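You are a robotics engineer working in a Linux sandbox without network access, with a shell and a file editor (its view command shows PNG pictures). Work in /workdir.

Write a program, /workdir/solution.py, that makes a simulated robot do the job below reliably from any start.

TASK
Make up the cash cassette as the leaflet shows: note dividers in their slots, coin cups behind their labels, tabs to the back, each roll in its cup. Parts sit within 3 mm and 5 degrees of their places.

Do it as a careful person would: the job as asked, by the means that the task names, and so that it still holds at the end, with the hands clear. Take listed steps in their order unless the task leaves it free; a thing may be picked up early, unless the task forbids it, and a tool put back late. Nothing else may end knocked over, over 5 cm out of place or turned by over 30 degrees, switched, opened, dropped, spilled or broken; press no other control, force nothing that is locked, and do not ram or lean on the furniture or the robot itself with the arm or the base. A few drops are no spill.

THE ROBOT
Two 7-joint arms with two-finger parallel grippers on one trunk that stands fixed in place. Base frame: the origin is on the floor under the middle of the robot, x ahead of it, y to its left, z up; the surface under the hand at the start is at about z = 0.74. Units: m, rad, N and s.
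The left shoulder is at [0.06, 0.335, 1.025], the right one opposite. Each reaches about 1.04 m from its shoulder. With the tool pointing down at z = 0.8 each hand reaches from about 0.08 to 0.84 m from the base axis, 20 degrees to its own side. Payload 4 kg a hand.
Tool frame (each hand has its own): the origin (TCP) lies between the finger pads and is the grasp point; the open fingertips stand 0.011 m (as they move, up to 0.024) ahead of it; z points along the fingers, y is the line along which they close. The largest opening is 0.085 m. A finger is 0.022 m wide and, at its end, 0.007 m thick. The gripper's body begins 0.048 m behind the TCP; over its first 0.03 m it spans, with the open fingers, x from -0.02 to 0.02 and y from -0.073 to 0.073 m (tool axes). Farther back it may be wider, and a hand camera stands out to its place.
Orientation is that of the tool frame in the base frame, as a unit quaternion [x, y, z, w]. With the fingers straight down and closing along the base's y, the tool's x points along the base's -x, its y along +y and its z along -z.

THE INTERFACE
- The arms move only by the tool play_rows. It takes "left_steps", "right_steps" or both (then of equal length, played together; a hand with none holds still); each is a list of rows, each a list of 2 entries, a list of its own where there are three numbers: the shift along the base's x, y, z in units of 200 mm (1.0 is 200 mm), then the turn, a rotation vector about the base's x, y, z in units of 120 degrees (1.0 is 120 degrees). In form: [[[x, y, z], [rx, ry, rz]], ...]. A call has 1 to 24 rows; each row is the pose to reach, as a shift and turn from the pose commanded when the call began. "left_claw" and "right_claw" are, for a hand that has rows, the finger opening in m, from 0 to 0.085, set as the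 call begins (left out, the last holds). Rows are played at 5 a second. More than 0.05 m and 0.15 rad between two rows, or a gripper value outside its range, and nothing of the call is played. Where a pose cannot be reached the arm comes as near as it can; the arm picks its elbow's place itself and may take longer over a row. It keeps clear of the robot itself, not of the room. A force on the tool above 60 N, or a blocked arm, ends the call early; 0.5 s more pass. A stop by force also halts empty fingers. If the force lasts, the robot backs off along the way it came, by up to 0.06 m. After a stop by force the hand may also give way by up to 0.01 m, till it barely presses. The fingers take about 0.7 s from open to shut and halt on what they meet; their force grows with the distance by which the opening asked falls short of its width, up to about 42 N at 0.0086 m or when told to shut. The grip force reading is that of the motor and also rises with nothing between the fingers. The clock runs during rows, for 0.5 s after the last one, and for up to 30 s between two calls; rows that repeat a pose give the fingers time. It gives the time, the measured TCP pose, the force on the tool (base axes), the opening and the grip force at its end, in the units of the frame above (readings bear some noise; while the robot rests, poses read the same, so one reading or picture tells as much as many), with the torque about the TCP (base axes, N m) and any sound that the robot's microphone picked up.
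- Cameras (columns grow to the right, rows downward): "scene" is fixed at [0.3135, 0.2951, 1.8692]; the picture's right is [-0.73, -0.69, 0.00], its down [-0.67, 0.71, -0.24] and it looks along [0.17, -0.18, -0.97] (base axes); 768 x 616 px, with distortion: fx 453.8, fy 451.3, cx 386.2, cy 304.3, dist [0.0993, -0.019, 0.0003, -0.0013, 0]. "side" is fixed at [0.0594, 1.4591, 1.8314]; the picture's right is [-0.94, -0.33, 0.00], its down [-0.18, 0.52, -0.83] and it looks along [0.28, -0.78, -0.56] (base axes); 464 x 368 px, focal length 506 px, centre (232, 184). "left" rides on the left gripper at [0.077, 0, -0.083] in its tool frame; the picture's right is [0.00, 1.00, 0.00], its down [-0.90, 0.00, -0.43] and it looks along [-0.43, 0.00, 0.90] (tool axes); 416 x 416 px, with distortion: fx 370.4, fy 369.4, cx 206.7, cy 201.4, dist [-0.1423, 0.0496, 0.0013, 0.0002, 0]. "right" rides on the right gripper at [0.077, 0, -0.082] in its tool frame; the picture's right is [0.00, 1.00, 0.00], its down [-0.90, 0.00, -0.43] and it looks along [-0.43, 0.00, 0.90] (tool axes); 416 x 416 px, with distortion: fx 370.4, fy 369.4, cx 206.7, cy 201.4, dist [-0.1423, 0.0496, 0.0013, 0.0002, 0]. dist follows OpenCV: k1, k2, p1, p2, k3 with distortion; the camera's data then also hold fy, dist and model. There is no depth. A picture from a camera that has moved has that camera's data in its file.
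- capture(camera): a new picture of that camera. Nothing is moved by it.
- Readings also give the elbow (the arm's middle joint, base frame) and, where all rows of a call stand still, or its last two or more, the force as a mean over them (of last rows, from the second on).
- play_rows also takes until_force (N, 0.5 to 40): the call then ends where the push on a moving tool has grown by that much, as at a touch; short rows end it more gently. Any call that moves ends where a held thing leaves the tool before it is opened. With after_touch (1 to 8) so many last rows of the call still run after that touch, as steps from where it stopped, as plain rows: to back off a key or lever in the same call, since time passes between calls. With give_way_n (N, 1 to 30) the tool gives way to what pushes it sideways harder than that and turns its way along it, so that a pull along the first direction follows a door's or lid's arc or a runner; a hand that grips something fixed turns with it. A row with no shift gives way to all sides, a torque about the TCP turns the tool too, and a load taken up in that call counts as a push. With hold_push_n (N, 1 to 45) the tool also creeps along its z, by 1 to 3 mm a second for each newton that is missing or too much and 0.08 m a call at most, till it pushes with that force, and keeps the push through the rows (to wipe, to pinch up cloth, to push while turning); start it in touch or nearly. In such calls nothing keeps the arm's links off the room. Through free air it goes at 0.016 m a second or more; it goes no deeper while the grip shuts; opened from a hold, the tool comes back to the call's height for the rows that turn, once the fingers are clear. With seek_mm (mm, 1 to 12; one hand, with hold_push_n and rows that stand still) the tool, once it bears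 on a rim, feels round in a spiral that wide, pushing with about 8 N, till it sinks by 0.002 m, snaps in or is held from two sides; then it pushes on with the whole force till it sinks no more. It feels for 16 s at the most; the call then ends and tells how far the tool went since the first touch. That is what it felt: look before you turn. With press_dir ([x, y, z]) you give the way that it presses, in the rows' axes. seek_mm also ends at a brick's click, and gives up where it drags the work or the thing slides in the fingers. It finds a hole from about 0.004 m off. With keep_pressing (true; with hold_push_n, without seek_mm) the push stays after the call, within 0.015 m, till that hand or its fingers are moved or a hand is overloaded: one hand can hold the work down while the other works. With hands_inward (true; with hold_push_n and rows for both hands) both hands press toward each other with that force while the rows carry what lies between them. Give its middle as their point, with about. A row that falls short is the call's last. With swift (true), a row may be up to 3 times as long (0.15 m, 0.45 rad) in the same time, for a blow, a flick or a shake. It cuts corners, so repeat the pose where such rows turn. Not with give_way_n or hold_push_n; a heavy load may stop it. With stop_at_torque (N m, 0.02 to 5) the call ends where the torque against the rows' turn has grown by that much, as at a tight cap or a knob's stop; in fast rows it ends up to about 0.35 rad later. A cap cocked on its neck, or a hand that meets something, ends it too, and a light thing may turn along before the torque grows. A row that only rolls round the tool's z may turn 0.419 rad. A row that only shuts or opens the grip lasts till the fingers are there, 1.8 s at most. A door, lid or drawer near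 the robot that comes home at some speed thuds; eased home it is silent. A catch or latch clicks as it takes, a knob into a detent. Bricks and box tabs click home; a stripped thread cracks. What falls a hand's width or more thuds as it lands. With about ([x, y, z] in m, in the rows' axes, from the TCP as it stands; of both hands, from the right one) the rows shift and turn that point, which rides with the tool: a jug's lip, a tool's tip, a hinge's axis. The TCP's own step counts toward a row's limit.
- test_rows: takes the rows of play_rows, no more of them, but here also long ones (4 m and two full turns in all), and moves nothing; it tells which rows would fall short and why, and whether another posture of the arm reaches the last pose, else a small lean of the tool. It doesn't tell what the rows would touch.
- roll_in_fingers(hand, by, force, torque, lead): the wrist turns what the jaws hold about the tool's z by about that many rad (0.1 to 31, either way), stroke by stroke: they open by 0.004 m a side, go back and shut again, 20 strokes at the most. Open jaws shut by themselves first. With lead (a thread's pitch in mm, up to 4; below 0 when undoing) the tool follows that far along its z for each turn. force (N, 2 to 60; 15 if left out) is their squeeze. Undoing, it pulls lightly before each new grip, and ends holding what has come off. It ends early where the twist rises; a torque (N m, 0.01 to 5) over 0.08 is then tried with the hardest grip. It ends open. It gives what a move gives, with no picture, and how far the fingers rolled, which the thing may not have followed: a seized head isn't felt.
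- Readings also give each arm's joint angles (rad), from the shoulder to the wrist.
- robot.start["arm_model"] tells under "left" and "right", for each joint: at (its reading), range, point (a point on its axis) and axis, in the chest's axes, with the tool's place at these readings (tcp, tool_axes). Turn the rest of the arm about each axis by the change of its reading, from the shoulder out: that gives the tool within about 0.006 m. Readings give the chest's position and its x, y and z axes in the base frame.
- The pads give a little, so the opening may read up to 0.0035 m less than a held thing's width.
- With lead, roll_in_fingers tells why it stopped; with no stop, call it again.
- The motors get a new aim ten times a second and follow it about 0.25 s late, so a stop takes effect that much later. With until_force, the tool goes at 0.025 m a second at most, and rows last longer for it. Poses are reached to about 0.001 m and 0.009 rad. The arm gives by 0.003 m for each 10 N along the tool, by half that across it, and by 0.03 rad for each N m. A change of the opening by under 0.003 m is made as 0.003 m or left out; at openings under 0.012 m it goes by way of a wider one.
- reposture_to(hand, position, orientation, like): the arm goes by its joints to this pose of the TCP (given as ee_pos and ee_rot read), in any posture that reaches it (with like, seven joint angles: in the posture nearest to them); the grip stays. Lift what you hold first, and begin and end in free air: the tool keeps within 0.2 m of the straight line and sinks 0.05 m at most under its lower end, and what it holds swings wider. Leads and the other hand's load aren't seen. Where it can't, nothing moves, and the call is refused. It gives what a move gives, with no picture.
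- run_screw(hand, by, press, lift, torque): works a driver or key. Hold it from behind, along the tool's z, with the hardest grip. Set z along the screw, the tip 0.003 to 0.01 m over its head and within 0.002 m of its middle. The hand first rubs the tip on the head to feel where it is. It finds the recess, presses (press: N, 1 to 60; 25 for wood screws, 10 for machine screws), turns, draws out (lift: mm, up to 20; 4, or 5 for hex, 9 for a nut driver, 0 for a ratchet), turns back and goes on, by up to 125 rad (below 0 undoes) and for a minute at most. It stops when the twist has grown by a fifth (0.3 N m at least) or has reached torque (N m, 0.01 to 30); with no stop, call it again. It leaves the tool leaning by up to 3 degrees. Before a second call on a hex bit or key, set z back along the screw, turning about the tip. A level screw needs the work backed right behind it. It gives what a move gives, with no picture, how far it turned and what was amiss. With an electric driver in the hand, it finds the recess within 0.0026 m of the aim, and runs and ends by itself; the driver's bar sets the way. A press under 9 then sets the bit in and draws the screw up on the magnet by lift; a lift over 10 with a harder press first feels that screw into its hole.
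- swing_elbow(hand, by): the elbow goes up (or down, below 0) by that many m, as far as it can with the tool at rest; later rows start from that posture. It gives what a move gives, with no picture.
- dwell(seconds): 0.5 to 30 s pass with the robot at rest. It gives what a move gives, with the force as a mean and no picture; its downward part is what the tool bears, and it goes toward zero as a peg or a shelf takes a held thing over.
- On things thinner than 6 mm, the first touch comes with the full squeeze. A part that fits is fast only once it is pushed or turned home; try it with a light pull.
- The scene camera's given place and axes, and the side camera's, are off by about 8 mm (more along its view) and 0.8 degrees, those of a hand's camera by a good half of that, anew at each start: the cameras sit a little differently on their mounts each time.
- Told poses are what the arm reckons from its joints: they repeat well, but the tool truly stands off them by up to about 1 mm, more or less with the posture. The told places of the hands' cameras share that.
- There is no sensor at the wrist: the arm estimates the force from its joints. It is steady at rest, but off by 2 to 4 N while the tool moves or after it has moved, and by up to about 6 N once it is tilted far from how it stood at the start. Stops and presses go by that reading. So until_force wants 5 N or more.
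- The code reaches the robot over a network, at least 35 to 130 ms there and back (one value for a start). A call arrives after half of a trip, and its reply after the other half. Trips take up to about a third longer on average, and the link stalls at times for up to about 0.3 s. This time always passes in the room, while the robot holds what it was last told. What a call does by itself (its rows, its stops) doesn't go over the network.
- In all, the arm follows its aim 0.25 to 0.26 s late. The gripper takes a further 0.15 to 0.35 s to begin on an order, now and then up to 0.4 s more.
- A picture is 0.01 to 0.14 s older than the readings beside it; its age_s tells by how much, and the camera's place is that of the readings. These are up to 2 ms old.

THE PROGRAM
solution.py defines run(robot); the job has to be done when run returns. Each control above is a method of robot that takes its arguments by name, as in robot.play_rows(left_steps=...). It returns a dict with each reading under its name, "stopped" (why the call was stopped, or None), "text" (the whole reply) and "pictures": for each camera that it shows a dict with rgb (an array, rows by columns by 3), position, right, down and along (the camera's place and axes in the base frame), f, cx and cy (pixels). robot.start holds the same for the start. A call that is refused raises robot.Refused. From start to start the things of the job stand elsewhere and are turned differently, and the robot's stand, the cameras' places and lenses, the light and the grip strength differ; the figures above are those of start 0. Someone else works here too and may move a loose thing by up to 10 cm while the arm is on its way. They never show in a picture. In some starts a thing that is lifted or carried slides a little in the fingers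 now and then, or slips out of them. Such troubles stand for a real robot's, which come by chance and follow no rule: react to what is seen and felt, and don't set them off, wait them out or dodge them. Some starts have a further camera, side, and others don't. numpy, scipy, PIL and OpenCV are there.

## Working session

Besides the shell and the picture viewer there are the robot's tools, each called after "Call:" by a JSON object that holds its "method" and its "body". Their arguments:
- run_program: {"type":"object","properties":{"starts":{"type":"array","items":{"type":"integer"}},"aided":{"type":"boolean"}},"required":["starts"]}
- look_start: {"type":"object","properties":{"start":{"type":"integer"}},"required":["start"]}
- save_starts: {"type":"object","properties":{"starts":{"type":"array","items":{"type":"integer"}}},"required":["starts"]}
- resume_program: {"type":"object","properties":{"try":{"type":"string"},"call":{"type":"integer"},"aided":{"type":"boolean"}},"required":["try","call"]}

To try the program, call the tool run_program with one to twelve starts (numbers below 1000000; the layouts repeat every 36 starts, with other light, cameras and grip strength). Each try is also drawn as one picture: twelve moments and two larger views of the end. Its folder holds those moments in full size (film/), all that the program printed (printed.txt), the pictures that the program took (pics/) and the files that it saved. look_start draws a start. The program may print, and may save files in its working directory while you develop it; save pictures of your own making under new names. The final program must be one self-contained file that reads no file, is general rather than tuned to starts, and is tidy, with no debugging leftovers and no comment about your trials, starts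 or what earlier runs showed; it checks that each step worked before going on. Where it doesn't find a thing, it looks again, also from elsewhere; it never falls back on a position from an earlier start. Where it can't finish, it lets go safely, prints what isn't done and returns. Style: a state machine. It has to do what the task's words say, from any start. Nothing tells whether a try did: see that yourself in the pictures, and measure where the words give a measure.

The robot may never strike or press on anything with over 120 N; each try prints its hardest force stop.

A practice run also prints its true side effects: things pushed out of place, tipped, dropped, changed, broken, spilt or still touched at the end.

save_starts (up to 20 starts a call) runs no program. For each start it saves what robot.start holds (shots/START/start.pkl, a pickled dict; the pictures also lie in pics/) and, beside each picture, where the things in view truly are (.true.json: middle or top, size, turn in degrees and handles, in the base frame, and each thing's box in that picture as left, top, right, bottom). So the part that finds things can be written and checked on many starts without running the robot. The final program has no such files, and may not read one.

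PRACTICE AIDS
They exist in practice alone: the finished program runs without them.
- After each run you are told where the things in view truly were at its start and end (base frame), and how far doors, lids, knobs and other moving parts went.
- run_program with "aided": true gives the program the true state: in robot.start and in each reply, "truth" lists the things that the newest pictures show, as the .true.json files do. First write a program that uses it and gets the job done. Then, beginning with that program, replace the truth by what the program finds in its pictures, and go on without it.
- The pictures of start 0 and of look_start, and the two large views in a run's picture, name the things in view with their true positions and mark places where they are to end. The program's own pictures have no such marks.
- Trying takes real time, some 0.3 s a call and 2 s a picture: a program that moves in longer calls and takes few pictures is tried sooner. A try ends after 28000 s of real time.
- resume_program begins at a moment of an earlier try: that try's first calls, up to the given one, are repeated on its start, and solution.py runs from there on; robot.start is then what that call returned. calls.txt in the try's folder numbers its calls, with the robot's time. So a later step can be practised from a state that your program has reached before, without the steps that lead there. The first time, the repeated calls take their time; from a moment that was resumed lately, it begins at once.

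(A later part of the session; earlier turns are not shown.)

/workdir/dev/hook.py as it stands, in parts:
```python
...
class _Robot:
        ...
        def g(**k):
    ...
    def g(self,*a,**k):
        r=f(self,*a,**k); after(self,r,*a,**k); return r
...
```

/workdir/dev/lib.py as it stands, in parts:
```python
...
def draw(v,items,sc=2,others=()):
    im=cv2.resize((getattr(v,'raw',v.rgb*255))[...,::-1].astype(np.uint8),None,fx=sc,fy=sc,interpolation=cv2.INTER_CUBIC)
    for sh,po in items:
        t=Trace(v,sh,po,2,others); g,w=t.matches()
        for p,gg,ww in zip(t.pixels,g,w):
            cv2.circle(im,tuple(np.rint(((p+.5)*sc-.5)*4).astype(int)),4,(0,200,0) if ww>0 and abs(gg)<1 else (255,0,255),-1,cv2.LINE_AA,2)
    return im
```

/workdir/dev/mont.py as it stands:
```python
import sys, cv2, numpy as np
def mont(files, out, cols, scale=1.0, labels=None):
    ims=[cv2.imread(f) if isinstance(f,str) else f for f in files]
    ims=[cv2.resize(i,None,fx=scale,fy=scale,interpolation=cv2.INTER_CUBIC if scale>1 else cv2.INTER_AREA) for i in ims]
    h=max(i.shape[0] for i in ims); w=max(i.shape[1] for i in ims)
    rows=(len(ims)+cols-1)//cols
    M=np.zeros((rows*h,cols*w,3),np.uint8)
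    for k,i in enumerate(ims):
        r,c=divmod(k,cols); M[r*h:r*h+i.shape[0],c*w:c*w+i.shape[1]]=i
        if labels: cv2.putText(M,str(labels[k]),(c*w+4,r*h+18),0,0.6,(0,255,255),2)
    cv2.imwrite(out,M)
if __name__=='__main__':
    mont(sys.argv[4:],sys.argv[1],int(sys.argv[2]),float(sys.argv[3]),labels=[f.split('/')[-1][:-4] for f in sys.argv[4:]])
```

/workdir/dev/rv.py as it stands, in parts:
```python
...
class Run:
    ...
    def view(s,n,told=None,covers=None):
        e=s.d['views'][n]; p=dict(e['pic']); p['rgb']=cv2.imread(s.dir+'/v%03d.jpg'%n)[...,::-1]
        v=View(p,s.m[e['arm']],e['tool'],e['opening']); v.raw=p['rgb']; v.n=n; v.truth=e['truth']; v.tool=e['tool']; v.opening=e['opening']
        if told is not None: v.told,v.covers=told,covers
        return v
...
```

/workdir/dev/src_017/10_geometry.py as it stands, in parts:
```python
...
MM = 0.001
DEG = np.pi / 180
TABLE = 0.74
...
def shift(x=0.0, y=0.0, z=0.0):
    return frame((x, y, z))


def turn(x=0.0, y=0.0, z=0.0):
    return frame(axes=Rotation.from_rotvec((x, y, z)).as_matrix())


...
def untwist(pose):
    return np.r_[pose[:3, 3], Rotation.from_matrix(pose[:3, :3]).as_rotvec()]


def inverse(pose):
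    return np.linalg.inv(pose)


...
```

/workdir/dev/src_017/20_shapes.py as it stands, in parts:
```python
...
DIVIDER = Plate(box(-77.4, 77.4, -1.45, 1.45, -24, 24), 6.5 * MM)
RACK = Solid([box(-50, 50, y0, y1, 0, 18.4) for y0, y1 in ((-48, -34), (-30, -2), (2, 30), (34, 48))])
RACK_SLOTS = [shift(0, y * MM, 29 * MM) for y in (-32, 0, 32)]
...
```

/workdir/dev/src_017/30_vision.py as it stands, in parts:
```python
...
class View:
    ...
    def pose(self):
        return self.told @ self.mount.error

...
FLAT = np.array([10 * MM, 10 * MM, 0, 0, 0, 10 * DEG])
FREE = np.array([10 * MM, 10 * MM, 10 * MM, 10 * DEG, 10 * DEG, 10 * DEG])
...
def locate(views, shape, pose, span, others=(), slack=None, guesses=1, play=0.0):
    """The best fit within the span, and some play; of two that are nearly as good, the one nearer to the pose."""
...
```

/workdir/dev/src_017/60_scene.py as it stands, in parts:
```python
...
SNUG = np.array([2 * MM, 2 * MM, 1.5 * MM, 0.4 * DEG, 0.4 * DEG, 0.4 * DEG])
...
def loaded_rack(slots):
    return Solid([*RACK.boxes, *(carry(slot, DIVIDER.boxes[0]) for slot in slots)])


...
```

View /workdir/view/a.png

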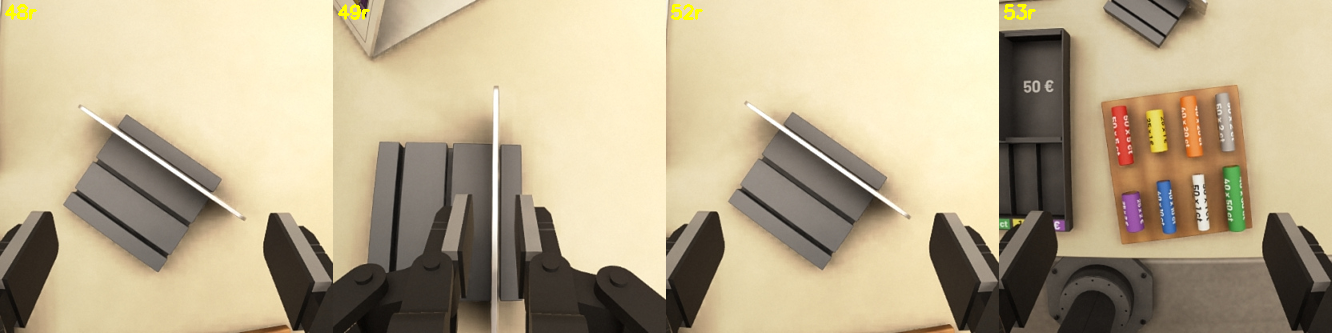

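```bash
cd /workdir; cat src/20_shapes.py; sed -n 1,260p src/30_vision.py
```

```text
# ---------------------------------------------------------------- the shapes of the things

@dataclass
class Edges:
    """Points on edges, the way each edge runs and, where known, the way to its brighter side."""
    points: np.ndarray
    along: np.ndarray
    brighter: np.ndarray

    def __getitem__(self, keep):
        return Edges(self.points[keep], self.along[keep], self.brighter[keep])


def dotted(start, end, spacing, trim=1.5 * MM):
    length = np.linalg.norm(end - start)
    trim = min(trim, length / 4)
    count = max(int(np.ceil((length - 2 * trim) / spacing)), min(int(length / MM), 4))
    at = trim + (np.arange(count) + 0.5) / count * (length - 2 * trim)
    return start + np.outer(at / length, end - start)


def lattice(solid, counts):
    axes = [np.linspace(low, high, count + 2)[1:-1] for low, high, count in zip(*solid, counts)]
    return np.array(list(itertools.product(*axes)))


class Solid:
    """A thing made of boxes, with bright rectangles printed on its top faces."""

    def __init__(self, boxes, prints=(), spacing=4 * MM, trim=1.5 * MM, lying_edges_only=False):
        self.boxes = np.array(boxes)
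        self.bounds = np.array([self.boxes[:, 0].min(0), self.boxes[:, 1].max(0)])
        self.body = np.minimum(self.bounds, (np.inf, np.inf, np.median(self.boxes[:, 1, 2])))  # without a tab
        rows = []
        for solid in self.boxes:
            for start, end, first, second in self._box_edges(solid):
                if lying_edges_only and not second[2]:
                    continue
                for point in dotted(start, end, spacing, trim):
                    beside = [point + (first - second) * 2e-4, point + (second - first) * 2e-4]
                    if not inside(beside, self.boxes).any():
                        rows.append((point, unit(end - start), first, second, np.zeros(3)))
        for patch in prints:
            for start, end, first, second in self._box_edges(patch):
                if second[2] > 0:
                    rows += [(point, unit(end - start), UP, UP, -first)
                             for point in dotted(start, end, spacing)]
        self.points, self.along, self.first, self.second, self.ink = np.swapaxes(rows, 0, 1)
        self.core = lattice(self.bounds, (7, 3, 1))
        self.core[:, 2] = np.median(self.boxes[:, :, 2].mean(1))

    @staticmethod
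    def _box_edges(solid):
        for (a, b), i, j in itertools.product(((0, 1), (0, 2), (1, 2)), (0, 1), (0, 1)):
            ends = solid.copy()
            ends[:, a], ends[:, b] = solid[i, a], solid[j, b]
            yield ends[0], ends[1], np.eye(3)[a] * (2 * i - 1), np.eye(3)[b] * (2 * j - 1)

    def edges(self, eye, up, every=1):
        """The edges that show from the eye; of two faces, the one turned upward is the brighter."""
        sight = unit(eye - self.points)
        first, second = (self.first * sight).sum(1), (self.second * sight).sum(1)
        crease = (np.minimum(first, second) > 0.02) & ~self.ink.any(1)
        lit = (self.first - self.second) @ up
        toward = (self.first - self.second) * np.sign(lit)[:, None]
        shows = np.flatnonzero((np.maximum(first, second) > 0) & ~(crease & (np.abs(lit) < 0.3)))[::every]
        shows = shows[~hidden((self.points + (self.first + self.second) * 1e-4)[shows], eye, self.boxes)]
        return Edges(self.points, self.along, np.where(crease[:, None], toward, self.ink))[shows]


class Plate(Solid):
    """An upright sheet whose upper corners are rounded."""

    def __init__(self, solid, radius):
        super().__init__([solid], spacing=3 * MM, trim=0.0)
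        hubs = np.clip(self.points, solid[0] + (radius, 0, 0), solid[1] - (radius, 0, radius))
        out = unit(self.points - hubs)
        bent = np.abs(out[:, 0] * out[:, 2]) > 0
        self.points[bent] = (hubs + out * radius)[bent]
        for normals in (self.first, self.second):
            rim = bent & (normals[:, 1] == 0)
            normals[rim] = out[rim]
        self.along[bent] = np.cross(self.first, self.second)[bent]
        self.core = lattice(solid * (1, 1, 1.9), (7, 1, 3))  # its faces mirror, but its upper rim is always bright


class Cylinder:
    """A roll, lying along its own x."""

    def __init__(self, diameter, length):
        self.radius, self.length = diameter * MM / 2, length * MM
        self.bounds = self.body = np.outer([-1, 1], [self.length / 2, self.radius, self.radius])
        self.boxes = self.bounds[None]
        self.core = lattice(self.bounds * [1.15, 1, 1], (7, 3, 1))
        self.skin = (self.radius * self._spokes(np.arange(-120, 121, 6) * DEG + np.pi / 2)[:, None]
                     + np.outer(np.arange(4 - length / 2, length / 2 - 4, 0.75), (MM, 0, 0)))

    @staticmethod
    def _spokes(angles):
        return np.c_[np.zeros(len(angles)), np.cos(angles), np.sin(angles)]

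    def edges(self, eye, up, every=1):
        """Its outline from the eye, and that of the coin that shows in the wrapper's end."""
        axis = np.array([1.0, 0.0, 0.0])
        end = axis * self.length / 2
        facing = np.arctan2(eye[2], eye[1])
        half = np.arccos(min(self.radius / np.hypot(eye[1], eye[2]), 1))
        points, along = [], []
        for side in (-1, 1):
            flank = self.radius * self._spokes([facing + side * half])[0]
            points.append(dotted(flank - end, flank + end, 3 * MM))
            along.append(np.tile(axis, (len(points[-1]), 1)))
            middle = facing + np.pi * (side * eye[0] > self.length / 2)
            spokes = self._spokes(middle + np.arcsin(np.linspace(-0.8, 0.8, 11)))
            points.append(side * end + spokes * (self.radius - 0.6 * MM))
            along.append(np.cross(axis, spokes))
            if unit(eye - side * end)[0] * side > 0.2:
                spokes = self._spokes(np.arange(16) * np.pi / 8)
                points.append(side * end + spokes * (self.radius - 2.3 * MM))
                along.append(np.cross(axis, spokes))
        points = np.vstack(points)
        return Edges(points, np.vstack(along), np.zeros_like(points))[::every]


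# The cassette's x runs from its middle to its back, its y to its left; z = 0 is the table.
BAY_SIDES = (3.5 - np.arange(8)) * 44
SLOT_SIDES = (88, 0, -88)
BAY_MIDDLE, SLOT_MIDDLE = -71, 67.15
FLOOR, RIB, LEDGE, WALL = 7, 21.4, 22.7, 34.2
LABELS = [box(-147, -130.8, y - 19.15, y + 19.15, LEDGE, LEDGE) for y in BAY_SIDES]
COMB = [(-177.5, -91.75), (-84.25, -3.75), (3.75, 84.25), (91.75, 177.5)]
BAY_FLOORS = [box(-126.8, -15.3, y - 20.4, y + 20.4, FLOOR + 0.5, FLOOR + 0.5) for y in BAY_SIDES]
CASSETTE = Solid(
    [box(-149, -128.7, -180, 180, 0, LEDGE), box(-128.7, 145.3, -177.5, 177.5, 0, FLOOR),
     box(-128.7, 148.7, -180, -177.5, 3, WALL), box(-128.7, 148.7, 177.5, 180, 3, WALL),
     box(-13.6, -10.9, -177.5, 177.5, FLOOR, WALL), box(145.3, 148.7, -177.5, 177.5, 0, WALL)]
    + [box(x0, x1, y0, y1, FLOOR, WALL) for x0, x1 in ((-10.9, -5.9), (139.7, 145.3)) for y0, y1 in COMB]
    + [box(-128.7, -13.6, y - 0.65, y + 0.65, FLOOR, RIB) for y in BAY_SIDES[1:] + 22],
    prints=LABELS + BAY_FLOORS, spacing=5 * MM, lying_edges_only=True)

# A cup's x points to its tab.
RIM, TAB = 30, 54
CUP = Solid([box(-55, 55, -20, -17.1, 1.8, RIM), box(-55, 55, 17.1, 20, 1.8, RIM),
             box(-55, -52.2, -17.1, 17.1, 0, RIM), box(52.3, 55, -17.1, 17.1, 0, TAB),
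             box(-52.2, 52.3, -17.1, 17.1, 0, 3)], spacing=3 * MM)
DIVIDER = Plate(box(-77.4, 77.4, -1.45, 1.45, -24, 24), 6.5 * MM)
RACK = Solid([box(-50, 50, y0, y1, 0, 18.4) for y0, y1 in ((-48, -34), (-30, -2), (2, 30), (34, 48))])
RACK_SLOTS = [shift(0, y * MM, 29 * MM) for y in (-32, 0, 32)]
SLOT_PLAY = shift(z=-17 * MM) @ turn(x=4 * DEG) @ shift(z=17 * MM)
ROLLS = [Cylinder(*size) for size in ((16.7, 84), (19.2, 84), (21.7, 84), (20.2, 77.7),
                                      (22.7, 86.1), (24.7, 95.7), (23.7, 58.8), (26.2, 55.5))]

# The leaflet leans back on a stand. Its z runs up the sheet; it shows eight dark drawings on white paper.
LEAFLET = np.array([box(-6, 170, -216, 216, 0, 311)])
LEAFLET_LEAN = 30 * DEG
DRAWINGS = np.vstack([lattice(box(0, 0, y - 52, y + 52, z - 26, z + 26), (1, 5, 3))
                      for y in (-150, -50, 50, 150) for z in (68, 192)])
PAPER = np.vstack([lattice(box(0, 0, -215, 215, z, z), (1, 30, 1)) for z in (20, 114, 152, 238)]
                  + [lattice(box(0, 0, y, y, 20, 260), (1, 1, 16)) for y in (-205, -100, 0, 100, 205)])


# ---------------------------------------------------------------- pictures and model fitting

def tip_reach(opening):
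    """How far the fingertips stand ahead of the TCP: the fingers swing on links."""
    link = 0.0571
    return 0.024 - link + np.sqrt(link ** 2 - (opening / 2 - 0.0063) ** 2)


def finger_boxes(opening):
    tip, half = tip_reach(opening) / MM, opening / 2 / MM
    return np.array([solid for s in (-1, 1) for solid in (
        box(-11, 11, s * half, s * (half + 7.5), tip - 38, tip),
        box(-8, 8, s * half, s * (half + 13.5), tip - 38, tip - 6),
        box(-14, 14, s * half, s * (half + 18), tip - 46, tip - 36),
        box(-19, 19, s * half, s * (half + 34), tip - 60, tip - 44),
        box(-19, 19, s * half, s * (half * 0.55 + 50), tip - 76, tip - 56))])


def direction_of(run):
    """Which of the 12 directions of the edge maps lies across an edge that runs this way."""
    return np.rint(np.arctan2(run[..., 0], -run[..., 1]) * 12 / np.pi).astype(int) % 12


class Mount:
    """How a camera truly sits, as a correction to its told pose, and what it makes of white."""

    def __init__(self):
        self.error = np.eye(4)
        self.white = np.ones(3, np.float32)
        self.offsets = [np.zeros(3)]  # shifts that brought its views from the side in line with the other camera's


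class View:
    def __init__(self, picture, mount, tool, opening):
        self.told = frame(picture["position"], Rotation.from_matrix(
            np.c_[picture["right"], picture["down"], picture["along"]]).as_matrix())
        self.mount, self.covers, self.tints = mount, [], {}
        self.cover(finger_boxes(opening), tool)
        self.focal = np.array([picture["f"], picture.get("fy", picture["f"])])
        self.centre = np.array([picture["cx"], picture["cy"]])
        self.lens = np.asarray(picture.get("dist", np.zeros(5)))
        self.rgb = cv2.GaussianBlur(np.asarray(picture["rgb"], np.float32) / 255, (0, 0), 0.7)
        self.size = np.array(self.rgb.shape[1::-1])

    @property
    def pose(self):
        return self.told @ self.mount.error

    def cover(self, boxes, pose):
        """Note a part of the robot that stands in the picture."""
        self.covers.append((boxes, inverse(self.told) @ pose))

    def project(self, points):
        local = carry(inverse(self.pose), points)
        depth = np.maximum(local[..., 2], 1e-3)
        x, y = local[..., 0] / depth, local[..., 1] / depth
        k1, k2, p1, p2, k3 = self.lens
        r = np.minimum(x * x + y * y, 2.0)
        gain = 1 + r * (k1 + r * (k2 + r * k3))
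        bent = np.stack([x * gain + 2 * p1 * x * y + p2 * (r + 2 * x * x),
                         y * gain + 2 * p2 * x * y + p1 * (r + 2 * y * y)], -1)
        return bent * self.focal + self.centre

    def ground(self, pixel, height):
        """The point at that height which shows at the pixel."""
        bent = (np.asarray(pixel, float) - self.centre) / self.focal
        ray = self.pose[:3, :3] @ np.r_[cv2.undistortPoints(bent[None, None], np.eye(3), self.lens)[0, 0], 1]
        return self.pose[:3, 3] + ray * (height - self.pose[2, 3]) / min(ray[2], -0.2)

    @cached_property
    def hsv(self):
        """Hue, saturation and brightness, free of the cast and with the table's brightness near 1."""
        return cv2.cvtColor(cv2.GaussianBlur(self.rgb, (0, 0), 1) / self.mount.white, cv2.COLOR_RGB2HSV)

    def tint(self, colour):
        """How like the colour each pixel is, as one layer."""
        if colour not in self.tints:
            self.tints[colour] = colour.likeness(self.hsv).astype(np.float32)[None]
        return self.tints[colour]

    @cached_property
    def edge_maps(self):
        """For each of 12 directions, how clear an edge lies across it near each pixel."""
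        right, down = (cv2.Sobel(self.rgb, cv2.CV_32F, *order) / 8 for order in ((1, 0), (0, 1)))
        power = (right ** 2 + down ** 2).mean(2)
        maps = []
        for angle in np.arange(12) * np.pi / 12:
            part = ((right * np.cos(angle) + down * np.sin(angle)) ** 2).mean(2)
            level = (part / (part + 0.018 ** 2) * (part / (power + 1e-9)) ** 4).astype(np.float32)
            maps.append(cv2.GaussianBlur(cv2.dilate(level, np.ones((3, 3))), (0, 0), 1.3))
        return np.array(maps)

    @cached_property
    def segments(self):
        """The ends, in pixels, of the straight edges in the picture."""
        detector = cv2.createLineSegmentDetector(cv2.LSD_REFINE_STD, 1.0, 0.6, 1.0)
        found = [detector.detect((layer * 255).astype(np.uint8))[0] for layer in (self.rgb.max(2), self.rgb.min(2))]
        ends = np.vstack([np.zeros((0, 1, 4))] + [lines for lines in found if lines is not None]).reshape(-1, 2, 2)
        return ends[np.linalg.norm(ends[:, 0] - ends[:, 1], axis=1) > 24]

    def look_up(self, layers, layer, pixels):
        """The values at the pixels; outside the picture, 0."""
        at = np.rint(pixels).astype(int)
        within = np.clip(at, 0, self.size - 1)
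        return layers[layer, within[..., 1], within[..., 0]] * (at == within).all(-1)

    def edginess(self, points, along):
        """How clear an edge the picture has at each of the points, running that way."""
        pixels = self.project(points)
        return self.look_up(self.edge_maps, direction_of(self.project(points + along * MM) - pixels), pixels)

    def colours(self, pixels):
        grid = np.clip(pixels, -10, 3000).astype(np.float32).reshape(len(pixels), -1, 2)
        found = cv2.remap(self.rgb, grid, None, cv2.INTER_LINEAR, borderMode=cv2.BORDER_REPLICATE)
        return found.reshape(*pixels.shape[:-1], 3)

    def shows(self, points, others=()):
        """Which points lie in the picture, behind neither the robot nor one of the others."""
        pixels = self.project(points)
        seen = ((pixels > 4) & (pixels < self.size - 5)).all(1)
        covers = [(shape.boxes, pose, 0.8 * MM) for shape, pose in others]
        covers += [(boxes, self.told @ pose, 2 * MM) for boxes, pose in self.covers]
        for boxes, pose, margin in covers:
            back = inverse(pose)
            seen[seen] = ~hidden(carry(back, points[seen]), carry(back, self.pose[:3, 3]), boxes, margin)
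        return seen


class Trace:
    """A shape's edges laid into a view, and how strong an edge the picture has beside each."""
    STEP = 0.5

    def __init__(self, view, shape, pose, reach, others=()):
        edges = shape.edges(carry(inverse(pose), view.pose[:3, 3]), pose[2, :3])
        whole = max(len(edges.points), 1)
        edges = edges[view.shows(carry(pose, edges.points), others)]
        spots = carry(pose, edges.points)
        pixels = view.project(spots)
        moves = np.stack([(view.project(spots + axis * 1e-5) - pixels) / 1e-5 for axis in pose[:3, :3].T], 2)
        run = np.einsum("nij,nj->ni", moves, edges.along)
        keep = np.linalg.norm(run, axis=1) > 0.12 * np.linalg.norm(moves, axis=(1, 2))
        edges, moves, run, self.pixels = edges[keep], moves[keep], unit(run[keep]), pixels[keep]
        self.view, self.edges, self.share = view, edges, len(self.pixels) / whole
        self.normals = run[:, ::-1] * [1, -1]
        across = np.einsum("ni,nij->nj", self.normals, moves)
        self.slopes = np.c_[across, np.cross(edges.points, across)]
        away = np.outer(1 / carry(inverse(view.pose), spots[keep])[:, 2], view.pose[:3, 2] @ pose[:3, :3])
        self.recession = np.c_[away, np.cross(edges.points, away)]
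        self.offsets = np.arange(-np.ceil(reach), np.ceil(reach) + 0.1, self.STEP)
        self.strength = np.zeros((0, len(self.offsets)))
        if len(self.pixels):
            self.strength = self._strength(run, np.sign((across * edges.brighter).sum(1)))

    def _strength(self, run, sign):
        steps = np.r_[self.offsets[0] - self.STEP, self.offsets, self.offsets[-1] + self.STEP]
        line = self.pixels[:, None] + steps[:, None] * self.normals[:, None]
        colours = sum(self.view.colours(line + k * run[:, None]) for k in (-1.5, 0, 1.5)) / 3
        change = colours[:, 2:] - colours[:, :-2]
        return np.sqrt((change ** 2).mean(2)) * (change.sum(2) * sign[:, None] >= 0)

    def _peaks(self):
        """From 0 to 1, how clear the edge is at each offset (but the outermost) where there is one."""
        before, here, after = self.strength[:, :-2], self.strength[:, 1:-1], self.strength[:, 2:]
        return np.where((here > before) & (here >= after) & (here > 0.009), here / (here + 0.025), 0)

    def votes(self, twists, blur):
        """How well the edges would sit after each of these small changes of the pose."""
        if not len(self.pixels):
            return np.zeros(len(twists))
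        level = cv2.dilate(self._peaks().astype(np.float32), np.ones((1, 2 * int(blur / self.STEP) + 1)))
        level = cv2.GaussianBlur(level, (0, 1), blur / self.STEP)
        moves = self.slopes @ twists.T / (1 + self.recession @ twists.T)
        index = np.rint((moves - self.offsets[1]) / self.STEP).astype(np.intp)
        return np.take_along_axis(level, np.clip(index, 0, level.shape[1] - 1), 1).sum(0)

    def matches(self):
        """For each point the offset in pixels to the nearest clear edge, and a weight."""
        peaks = self._peaks()
        best = (peaks * np.exp(-(self.offsets[1:-1] / self.offsets[-1]) ** 2 * 1.5)).argmax(1)
        rows = np.arange(len(peaks))
        a, b, c = (self.strength[rows, best + k] for k in range(3))
        fine = np.clip(0.5 * (c - a) / np.maximum(2 * b - a - c, 1e-9), -1, 1)
        return self.offsets[best + 1] + fine * self.STEP, peaks[rows, best]


@dataclass
class Fit:
    pose: np.ndarray
    quality: float = 0.0   # the share of the edges in view that agree with the pictures
    clarity: float = 0.0   # the same, with faint edges counting less
    share: float = 0.0     # the share of the edges that is in view


FLAT = np.array([10 * MM, 10 * MM, 0, 0, 0, 10 * DEG])
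FREE = np.array([10 * MM, 10 * MM, 10 * MM, 10 * DEG, 10 * DEG, 10 * DEG])


def search(views, shape, pose, span, others=(), count=1, budget=8000):
    """The best distinct poses on a grid that spans so much, along and about the shape's own axes."""
    slopes = np.vstack([Trace(view, shape, pose, 1, others).slopes for view in views])
    if len(slopes) < 8:
        return [pose]
    sweep = np.percentile(np.abs(slopes), 90, axis=0) * span
    pitch = 1.0
    while np.prod(2 * np.ceil(sweep / pitch) + 1) > budget:
        pitch *= 1.1
    axes = [np.linspace(-s, s, 2 * int(np.ceil(w / pitch)) + 1) for s, w in zip(span, sweep)]
    twists = np.stack(np.meshgrid(*axes), -1).reshape(-1, 6)
    reach = min((np.abs(slopes) @ span).max() + 3, 120)
    votes = sum(Trace(view, shape, pose, reach, others).votes(twists, 0.45 * pitch) for view in views)
    found = []
    for _ in range(count):
        best = twists[votes.argmax()]
        found.append(pose @ twist(best))
        votes[(np.abs(twists - best) <= 0.3 * span).all(1)] = 0
    return found


def refine(views, shape, pose, slack, others=(), reaches=(4, 3, 2, 2)):
    """Draw the shape's edges onto those in the pictures; slack tells how freely the pose may move."""
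    start = pose
    for reach in reaches:
        traces = [Trace(view, shape, pose, reach, others) for view in views]
        slopes = np.vstack([trace.slopes for trace in traces])
        if len(slopes) < 8:
            return Fit(pose)
        leeway = np.maximum(np.linalg.norm(slopes[:, :3], axis=1) * 0.35 * MM, 1)
        slopes = slopes * slack
        gaps, weights = np.hstack([trace.matches() for trace in traces])
        gone = untwist(inverse(start) @ pose) / np.maximum(slack, 1e-9) * (slack > 0)
        step = np.zeros(6)
        for width in (reach, reach / 2, reach / 4, reach / 4):
            trust = weights / (1 + ((gaps - slopes @ step) / width / leeway) ** 2)
            step = np.linalg.solve(slopes.T @ (slopes * trust[:, None]) + 4 * np.eye(6),
                                   slopes.T @ (gaps * trust) - 4 * gone)
        pose = pose @ twist(step * slack)
    miss = np.abs(gaps - slopes @ step) / leeway
    return Fit(pose, np.mean((weights > 0) & (miss < 1)), np.mean(weights * np.exp(-miss ** 2 / 2)),
               max(trace.share for trace in traces))


def locate(views, shape, pose, span, others=(), slack=None, guesses=1, play=0.0):
    """The best fit within the span, and some play; of two that are nearly as good, the one nearer to the pose."""
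    slack = span + play if slack is None else slack
    starts = search(views, shape, pose, span, others, guesses) + [pose] * (guesses > 1)
    fits = [refine(views, shape, search(views, shape, start, np.maximum(span * 0.25, play), others)[0], slack, others)
            for start in starts]
    return max(fits, key=lambda fit: fit.clarity * (
        1 - 0.06 * np.linalg.norm(untwist(inverse(pose) @ fit.pose)[span > 0] / span[span > 0])))


def unrolled(view, roll, pose, others, facing):
    """The brightness of a roll's wrapper, round it and along it; not a number where it doesn't show."""
    skin, outward = carry(pose, roll.skin), unit(roll.skin * (0, 1, 1)) @ pose[:3, :3].T
    seen = view.shows(skin.reshape(-1, 3), others).reshape(skin.shape[:2])
    seen &= (outward * unit(view.pose[:3, 3] - skin)).sum(2) > facing
    return np.where(seen, view.colours(view.project(skin)).mean(2), np.nan)
```

```bash
cd /workdir/dev; cat rv.py lib.py fs.py
```

```text
from lib import *
class Run:
    def __init__(s,name):
        s.dir=glob.glob(f'/workdir/runs/{name}')[0]; s.d=pickle.load(open(s.dir+'/data.pkl','rb')); s.m={}
        for h,(e,w) in s.d['mounts'].items(): m=Mount(); m.error,m.white=e,w; s.m[h]=m
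        s.cas=s.d['cassette']
    def view(s,n,told=None,covers=None):
        e=s.d['views'][n]; p=dict(e['pic']); p['rgb']=cv2.imread(s.dir+'/v%03d.jpg'%n)[...,::-1]
        v=View(p,s.m[e['arm']],e['tool'],e['opening']); v.raw=p['rgb']; v.n=n; v.truth=e['truth']; v.tool=e['tool']; v.opening=e['opening']
        if told is not None: v.told,v.covers=told,covers
        return v
    def scene(s,f):
        sc=Scene(f.get('cassette',s.cas),range(8)); sc.rack=f['rack']
        for t in sc.things: t.pose=f['poses'][t.name]; t.missing=t.pose is None
        return sc
    def fit(s,n):
        f=[f for f in s.d['fits'] if n in [v[0] for v in f['views']]]
        if not f: return None
        f=f[-1]; sc=s.scene(f); t=[t for t in sc.things if t.name==f['name']][0]
        return f,sc,t,[s.view(*v) for v in f['views']]
if __name__=='__main__':
    R=Run(sys.argv[1]); cols,scale=int(sys.argv[2]),float(sys.argv[3]); ims=[]
    for a in sys.argv[4:]:
        n=int(a.rstrip('r')); x=None if a.endswith('r') else R.fit(n)
        if x: f,sc,t,V=x; ims.append(draw([v for v in V if v.n==n][0],[(t.shape,f['pose'])],scale,sc.parts(t)))
        else: ims.append(draw(R.view(n),[],scale))
    mont(ims,'/workdir/view/a.png',cols,1,labels=sys.argv[4:])
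import glob,pickle,sys,os,time
sys.path.insert(0,'/workdir/dev')
from mont import mont
for _f in sorted(glob.glob('/workdir/src/[0-9]*.py')): exec(compile(open(_f).read(),_f,'exec'))
np.set_printoptions(suppress=True,precision=2,linewidth=200)
def loadv(run,name,mount,opening=0.085):
    p=pickle.load(open(f'/workdir/runs/{run}/{name}.pkl','rb')); v=View(p,mount)
    v.tool=v.told@inverse(frame((0.0765,0,-0.0825),Rotation.from_matrix(np.c_[[0,1,0],[-0.9025,0,-0.431],[-0.431,0,0.9025]]).as_matrix())); v.opening=opening; v.raw=p['rgb']; return v
def draw(v,items,sc=2,others=()):
    im=cv2.resize((getattr(v,'raw',v.rgb*255))[...,::-1].astype(np.uint8),None,fx=sc,fy=sc,interpolation=cv2.INTER_CUBIC)
    for sh,po in items:
        t=Trace(v,sh,po,2,others); g,w=t.matches()
        for p,gg,ww in zip(t.pixels,g,w):
            cv2.circle(im,tuple(np.rint(((p+.5)*sc-.5)*4).astype(int)),4,(0,200,0) if ww>0 and abs(gg)<1 else (255,0,255),-1,cv2.LINE_AA,2)
    return im
from rv import *
NM=dict(zip(COINS,['one cent','two cent','five cent','ten cent','twenty cent','fifty cent','one euro','two euro']))
class FA(Arm):
    def __init__(s,n): s.name=n; s.side=1 if n=='left' else -1
A={n:FA(n) for n in('left','right')}
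def gs(p):
    if not p: return 'NONE'
    g=p.grasp; return 'c%.1f %s w%.0f tip%s z%s'%(p.cost,p.arm.name[0],g.width/MM,np.rint(carry(g.pose,(0,0,tip_reach(g.width)))/MM).astype(int),np.round(g.pose[:3,2],1))+(' => '+gs(p.relay) if p.relay else '')
def case(R,n,when='before'):
    d=[d for d in R.d['drops'] if d['views'][0]==n][0]; e=d[when]
    sc=Scene(e['cassette'],range(8)); sc.middle=e['middle']; sc.rack=sc.rack_home=e['rack']; sc.mat=e['mat']
    from sim import LF; sc.leaflet=e.get('leaflet') or (LEAFLET,sc._leaflet_at(*np.array(LF[int(R.dir.split('start')[1])%36])*(MM,MM,DEG)))
    for x in sc.things: x.pose=e['poses'][x.name]; x.missing,x.stray,x.seated=e['flags'][x.name]
    sc.racked={x:p for x,p in sc.racked.items() if x.name in e['racked']}
    return sc,[t for t in sc.things if t.name==d['name']][0],[R.view(n) for n in d['views']]
def setup(R):
    e=R.d['setup']; sc=Scene(e['cassette'],range(8)); sc.middle=e['middle']; sc.rack=sc.rack_home=e['rack']; sc.mat=e['mat']; sc.leaflet=e['leaflet']
    for x in sc.things: x.pose=e['poses'][x.name]; x.missing,x.stray,x.seated=e['flags'][x.name]
    return sc
def latest(pat='0*'):
    best={}
    for run in sorted(glob.glob('../runs/'+pat)):
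        try:
            R=Run(run.split('/')[-1])
            if R.d['views'] and R.d['views'][1]['truth']: best[int(run.split('start')[1])]=R
        except Exception as e: pass
    return sorted(best.items())
def truth(t,V):
    n='note divider' if isinstance(t,Divider) else NM[t.name.rsplit(' ',1)[0]]+' '+t.name.rsplit(' ',1)[1]
    return [x for x in V[-1].truth or [] if x['name']==n]
def err(t,V,pose):
    return min([np.linalg.norm(t.middle(pose)-x['centre'])/MM for x in truth(t,V)] or [-1])
if __name__=='__main__':
    ims=[];L=[]
    for a in sys.argv[4:]:
        s,n,ks=(a+':012').split(':')[:3]; R=Run(sys.argv[1]+'_start'+s); sc,t,V=case(R,int(n),'after')
        for k in ks: ims.append(draw(V[int(k)],[] if t.missing else [(t.shape,t.pose)],1,sc.parts(t))); L.append(a)
    mont(ims,'/workdir/view/a.png',int(sys.argv[2]),float(sys.argv[3]),L)
```

```bash
cd /workdir/dev; cat > t.py <<'E'
from fs import *
R=Run('017_start94'); sh=loaded_rack(RACK_SLOTS[2:]); p=shift(.8734,-.2515,TABLE)@turn(z=-124.9*DEG); ims=[]
for n in (48,49,52):
    v=R.view(n); f=locate([v],sh,p,FLAT); g=locate([v],sh,p,FLAT,(),FLAT+SNUG); r=locate([v],RACK,p,FLAT); d=locate([v],DIVIDER,p@RACK_SLOTS[2],SNUG,(),FREE*.3)
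    print(n,f.quality,g.quality,r.quality,d.quality,untwist(inverse(r.pose@RACK_SLOTS[2])@d.pose)/[MM,MM,MM,DEG,DEG,DEG]); ims.append(draw(v,[(sh,f.pose)],2))
mont(ims[:2],'/workdir/view/a.png',2,0.9)
E
OMP_NUM_THREADS=1 python3 t.py; cat ../src/70_planning.py
```

```text
48 0.6020151133501259 0.6020151133501259 0.764179104477612 0.543010752688172 [ 0.05 -1.6   2.1   0.11 -0.08  0.03]
49 0.4488888888888889 0.6666666666666666 0.6963350785340314 0.6242038216560509 [-3.49 -1.95  2.16  0.39  0.7  -0.04]
52 0.6020151133501259 0.6070528967254408 0.8029850746268656 0.9574468085106383 [-2.4  -2.42  2.02  3.09 -0.55 -0.04]


# ---------------------------------------------------------------- planning

HOVER = 45 * MM                # above a grasp, for the last look
CARRY_HEIGHT = TABLE + 0.068   # of a load's foot: above the tabs and the dividers
CLEAR_HEIGHT = TABLE + 0.10    # of an empty hand's TCP
HEADROOM = 6 * MM              # below a load, in case it slides in the fingers
LANE = 70 * MM                 # this far behind the cassette's middle a hand passes the leaflet
GAP = 0.8 * MM
HAND_GAP = 12 * MM
RELAY_COST = 2.0
MEETING_SPOT = (-0.02, 0.0, 0.13)


@dataclass
class Plan:
    arm: Arm
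    grasp: Grasp
    pose: np.ndarray         # of the thing as it lies, the way round in which it is to be taken
    cost: float
    back: np.ndarray = None  # from the grasp to where the hand hovers before it
    relay: "Plan" = None     # how the other hand takes the thing over

    @property
    def tool(self):
        return self.pose @ self.grasp.pose


def grasping_boxes(grasp):
    return np.vstack([hand_boxes(grasp.opening), finger_boxes(grasp.width)])


def release_height(bulk, boxes, tool, most):
    """How far above that pose the hand has to stay to be clear of everything; endless beyond the most."""
    height = 0.0
    while height <= most:
        room = bulk.room(boxes, raised(tool, height), UP * HOVER)
        if room > GAP:
            return height
        height += max(GAP - room, 0.5 * MM)
    return np.inf


def lifting_strain(arm, thing, pose, grasp):
    tool = pose @ grasp.pose
    if tool[2, 2] > -0.4:
        return np.inf
    return max(arm.strain(tool), arm.strain(raised(tool, max(CARRY_HEIGHT - thing.foot(pose), HOVER))))


def leaving_cost(arm, thing, grasp, bulk):
    """What it costs to let go at the seat; the hand may not lean to where the other one watches."""
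    tool = thing.seat @ grasp.pose
    if tool[1, 2] * arm.side > 0.45:
        return np.inf
    return release_height(bulk, grasping_boxes(grasp), tool, thing.drop) / (6 * MM)


def approached(plan, thing, bulk):
    """The plan with its way in, and dearer by how tight that is; endlessly dear where there is none."""
    tool, hand, itself = plan.tool, hand_boxes(plan.grasp.opening), Bulk([(thing.shape.boxes, plan.pose)])
    for back in (unit(UP - tool[:3, 1] * tool[2, 1]) * HOVER, -tool[:3, 2] * HOVER):
        room = bulk.room(grasping_boxes(plan.grasp), tool, back, enough=4 * MM)
        if room > GAP and itself.room(hand, tool, back) > GAP and all(
                body.room(hand, frame(back) @ tool, UP * 0.1) > GAP for body in (bulk, itself)):
            return replace(plan, cost=plan.cost + (4 * MM - room) / (3 * MM), back=back)
    return replace(plan, cost=np.inf)


def takings(arm, thing, pose, grasps):
    """The grasps that the arm can reach, the easiest first."""
    plans = [Plan(arm, grasp, twin, grasp.cost + lifting_strain(arm, thing, twin, grasp) + 3 * abs(tool[2, 1])
                  + sum(2 * abs(tool[:, 1] @ failed[:, 1]) for failed in thing.misgrasps
                        if np.linalg.norm(tool[:, 3] - failed[:, 3]) < 12 * MM))
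             for twin in thing.twins(pose) for grasp in grasps for tool in [twin @ grasp.pose]]
    return sorted((plan for plan in plans if plan.cost < np.inf), key=lambda plan: plan.cost)


def plan_move(arm, thing, pose, grasps, bulk):
    """The easiest grasp by which the arm can take the thing at the pose and leave it in its seat."""
    strains = {grasp: lifting_strain(arm, thing, thing.seat, grasp) for grasp in grasps}
    options = [replace(plan, cost=plan.cost + strains[plan.grasp])
               for plan in takings(arm, thing, pose, [grasp for grasp in strains if strains[grasp] < np.inf])]
    best, least = None, np.inf
    for plan in sorted(options, key=lambda plan: plan.cost):
        if plan.cost >= least:
            break
        plan = approached(plan, thing, bulk)
        if plan.cost < least:
            plan.cost += leaving_cost(arm, thing, plan.grasp, bulk)
        if plan.cost < least:
            best, least = plan, plan.cost
    return best


def meeting(giver, taker, holds, spot, bulk):
    """The least strain with which two hands can hold a thing together near the spot, and its pose then."""
    wrists = [carry(hold, (0, 0, -WRIST_TO_TCP)) for hold in holds]
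    left = unit(wrists[0] - wrists[1]) * giver.side
    ahead = unit(np.cross(left, wrists[0] + wrists[1]))
    square = frame(axes=np.array([ahead, left, np.cross(ahead, left)]))
    options = []
    for lift, *angles in itertools.product((0, 0.04), both_ways(0, 20), both_ways(0, 20), both_ways(0, 20, 40)):
        pose = frame(spot + UP * lift) @ turn(*np.array(angles) * DEG) @ square
        tools = [pose @ holds[0], pose @ holds[1]]
        if all(tool[2, 2] < -0.25 for tool in tools):
            options.append((lift / 0.04 + np.linalg.norm(angles) / 60 + sum(
                max(arm.strain(tool), arm.strain(tool @ shift(z=-2 * HOVER)))
                for arm, tool in zip((giver, taker), tools)), pose))
    return next((option for option in sorted(options, key=lambda option: option[0]) if all(
        bulk.room(hand_boxes(WIDE), option[1] @ hold, enough=0.02) > 0.012 for hold in holds)), (np.inf, None))


def plan_relay(giver, taker, thing, grasps, scene):
    """The easiest way for one hand to pick the thing up, and for the other to take it over and seat it."""
    bulk, itself = scene.bulk(thing), Bulk([(thing.shape.boxes, np.eye(4))])
    firsts = [approached(plan, thing, bulk) for plan in takings(giver, thing, thing.pose, grasps)[:1500]]
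    seconds = [(cost + leaving_cost(taker, thing, grasp, bulk), grasp) for grasp in grasps
               for cost in [grasp.cost + lifting_strain(taker, thing, thing.seat, grasp)] if cost < np.inf
               and itself.room(hand_boxes(grasp.opening), grasp.pose, -grasp.pose[:3, 2] * HOVER) > 2 * MM]
    pairs = [(RELAY_COST + first.cost + cost, first, grasp) for first in firsts if first.cost < np.inf
             for cost, grasp in seconds if cost < np.inf and first.grasp.pose[:3, 2] @ grasp.pose[:3, 2] < 0.45]
    best, least = None, np.inf
    for cost, first, grasp in sorted(pairs, key=lambda pair: pair[0])[:6000]:
        if cost >= least:
            break
        hold = first.grasp.pose @ shift(z=first.grasp.grope)
        room = Bulk([(hand_boxes(first.grasp.opening), hold)]).room(
            hand_boxes(grasp.opening), grasp.pose, -grasp.pose[:3, 2] * HOVER, enough=0.04)
        cost += (0.04 - room) / 0.01
        if room > HAND_GAP and cost < least:
            strain, pose = meeting(giver, taker, (hold, grasp.pose), carry(scene.middle, MEETING_SPOT), bulk)
            if cost + strain < least:
                least = cost + strain
                best = replace(first, cost=least, relay=Plan(taker, grasp, pose, least))
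    return best


def plan_recovery(arms, thing, scene):
    """The easiest way for either hand, or both, to seat a thing however it lies."""
    grasps, bulk = [*thing.grasps(), *thing.rare_grasps()], scene.bulk(thing)
    plans = [plan_move(arm, thing, thing.pose, grasps, bulk) for arm in arms]
    if not any(plan and plan.cost < 2 * RELAY_COST + thing.drop / (6 * MM) for plan in plans):
        plans += [plan_relay(*pair, thing, grasps, scene) for pair in (arms, arms[::-1])]
    return min(filter(None, plans), key=lambda plan: plan.cost + (plan.arm is not arms[0]), default=None)


@dataclass
class Drag:
    """Shut fingertips bear on a thing and draw it along."""
    arm: Arm
    tool: np.ndarray
    stroke: np.ndarray


def plan_drag(arms, thing, way, bulk):
    hand, itself, stroke = hand_boxes(0.0), Bulk([(thing.shape.boxes, thing.pose)]), thing.stroke(way)
    options = []
    for arm, spin, pitch in itertools.product(arms, range(0, 360, 45), both_ways(0, 12, 25)):
        tool = (shift(*thing.crest()[:2], thing.foot(thing.pose)) @ attitude(heading(thing.pose) + spin * DEG, pitch * DEG)
                @ shift(z=-tip_reach(0.0)))
        if arm.strain(tool) < np.inf:
            tool = raised(tool, release_height(itself, hand, tool, np.inf) - GAP)
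            room = min(bulk.room(hand, tool, sweep, enough=4 * MM) for sweep in (UP * 0.1, stroke))
            strain = max(arm.strain(frame(move) @ tool) for move in (UP * 0.08, stroke))
            if room > GAP and strain < np.inf:
                options.append((strain + abs(pitch) / 10 - room / (3 * MM) - abs(tool[:3, 0] @ unit(stroke)),
                                Drag(arm, tool, stroke)))
    return min(options, key=lambda option: option[0])[1] if options else None


def plan_freeing(arms, thing, scene):
    """The shortest drag after which there is room to take the thing."""
    grasps, bulk, boxes = [*thing.grasps(), *thing.rare_grasps()], scene.bulk(thing), thing.shape.boxes
    lifted = raised(thing.pose, 2 * MM)
    least = min(bulk.room(boxes, lifted), 0) - 0.5 * MM
    uphill = thing.crest() - thing.middle(thing.pose)
    ways = [turn(z=heading(thing.pose) + angle * DEG)[:3, 0] * length * MM
            for length in (10, 18, 30, 45, 70) for angle in range(0, 360, 30)]
    for way in sorted(ways, key=lambda way: way @ way / np.linalg.norm(thing.stroke(way)) + unit(way) @ uphill / 4):
        moved = frame(way - unit(way) * 4 * MM) @ thing.pose
        if bulk.room(boxes, lifted, way) < least or not scene.is_on_table(moved, 0.03):
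            continue
        plans = [plan for arm in arms for plan in takings(arm, thing, moved, grasps)]
        if any(approached(plan, thing, bulk).cost < np.inf for plan in plans[::len(plans) // 500 + 1]):
            drag = plan_drag(arms, thing, way, bulk)
            if drag:
                return drag
    return None


def at_height(pose, height):
    return raised(pose, height - pose[2, 3])


def at_least(pose, height):
    return at_height(pose, max(pose[2, 3], height))


def round_leaflet(arm, scene, start, end):
    """The corners of a level way that passes in front of the leaflet."""
    lane, leaflet = scene.middle[0, 3] + LANE, Bulk([scene.leaflet])
    if abs(start[1, 3] - end[1, 3]) < 0.12 and all(
            leaflet.room(hand_boxes(WIDE), pose) > 5 * MM for pose in arm.leg(start, end, 0.02)):
        return []
    return [shift(lane - pose[0, 3]) @ pose for pose in (start, end) if pose[0, 3] > lane + 0.02]


def plan_route(arm, scene, thing, grip, routes):
    """The tool's level way along one of the routes, no higher than it takes to clear what lies between."""
    bulk, start = scene.bulk(thing, leaflet=False), arm.pose
    options = []
    for route in routes:
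        stops = [at_height(pose @ grip, start[2, 3]) for pose in route]
        stops = [start, *round_leaflet(arm, scene, start, stops[0]), *stops]
        way = [start] + [pose for a, b in zip(stops, stops[1:]) for pose in arm.leg(a, b, 0.02)]
        lift = 20 * MM
        for pose in way:
            while lift < 0.15 and min(bulk.room(thing.shape.boxes, raised(pose, lift - HEADROOM) @ inverse(grip), UP * HOVER),
                                      bulk.room(hand_boxes(arm.opening), raised(pose, lift), UP * HOVER)) < 6 * MM:
                lift += 2 * MM
        strain = max(arm.strain(raised(pose, lift)) for pose in way)
        options.append((min(strain, 9) + len(way) / 40 - 2 * len(route), [raised(pose, lift) for pose in stops]))
    return min(options, key=lambda option: option[0])[1]


@dataclass
class Shove:
    """Two spread fingers go down to the rack, then take it along to its end pose."""
    path: list
    opening: float
    end: np.ndarray


def arc(rack, length, angle):
    """The rack's poses along an arc that begins across its slots; its y points away from the robot."""
    return [rack @ turn(z=angle * part / 2) @ shift(y=length * part * np.sinc(angle * part / 2 / np.pi))
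            @ turn(z=angle * part / 2) for part in np.linspace(0, 1, 5)]


def plan_shove(arm, bulk, poses, opening, spot, depth, pitches):
    """The way to follow the poses with the fingers' near side, so far from their tips, on that spot of the rack."""
    for pitch in pitches:
        hold = frame(spot) @ attitude(np.pi / 2, pitch * DEG) @ shift(11 * MM, 0, depth - tip_reach(opening))
        path = [pose @ hold for pose in poses]
        if all(arm.strain(raised(tool, lift)) < 1 for tool in path for lift in (0, 0.08)) and all(
                bulk.room(hand_boxes(opening), tool, UP * HOVER) > 1.5 * MM for tool in path):
            return Shove(path, opening, poses[-1])
    return None


def plan_unracking(arm, divider, pose, grasps, bulk):
    """As plan_move, but the fingers may lean the divider toward the robot by the play in its slot."""
    upright, leaning = (plan_move(arm, divider, pose @ way, grasps, bulk) for way in (np.eye(4), SLOT_PLAY))
    return leaning if not upright or (leaning and leaning.cost < upright.cost - 0.6) else upright


def plan_pull(arm, scene):
    """The least pull by the farthest divider that brings them all well within reach, or else the best there is."""
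    others, boxes = scene.bulk(RACK, *scene.racked), loaded_rack(scene.racked.values()).boxes
    behind = max(slot[1, 3] for slot in scene.racked.values()) + 1.5 * MM

    def beyond_reach(rack):
        return sum(not plan_move(arm, divider, rack @ slot @ SLOT_PLAY, divider.grasps(), others)
                   for divider, slot in scene.racked.items())

    options = [(length * MM, angle * DEG) for length in range(8, 121, 4) for angle in range(-60, 61, 4)
               if abs(angle * DEG) * 33 <= length]
    best, least = None, 2 * beyond_reach(scene.rack)
    for length, angle in sorted(options, key=lambda option: np.hypot(option[0] / 0.05, option[1] / 0.4)):
        poses = arc(scene.rack, -length, angle)
        room = min(others.room(boxes, raised(pose, 2.5 * MM)) for pose in poses[1:])
        if room > -3 * MM and least > 0:
            flaws = (room < 2 * MM) / 2 + 2 * beyond_reach(poses[-1])
            if flaws < least:
                flaws += beyond_reach(arc(scene.rack, 7 * MM - length, angle * 0.85)[-1]) / 2
            spot = (np.clip(-angle / length * 0.0015, -25 * MM, 25 * MM), behind, 53 * MM)
            shove = flaws < least and plan_shove(arm, others, [poses[0] @ shift(y=9 * MM), *poses], WIDE,
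                                                 spot, 16 * MM, range(0, 51, 5))
            if shove:
                best, least = shove, flaws
    return best


def rack_astray(scene, rack):
    """How far the rack is from where it was found: 1 is 5 cm or 30 degrees."""
    return np.linalg.norm(np.array(apart(rack, scene.rack_home)) / (0.05, 30 * DEG))


def plan_push(arm, scene):
    """The way back for the empty rack, as far as it is free; the fingertips' corners sit in its nearest slot."""
    way = untwist(inverse(scene.rack) @ scene.rack_home)
    way[5] = wrap(way[5], np.pi)
    shoves = (plan_shove(arm, scene.bulk(RACK), [scene.rack @ twist(way * share * part) for part in (0, 0, 0.5, 1)], 0.07,
                         (0, RACK_SLOTS[0][1, 3], RACK.bounds[1, 2] - 3.5 * MM), 0, (40, 50, 30)) for share in (1, 0.7, 0.4))
    return next(filter(None, shoves), None)
```

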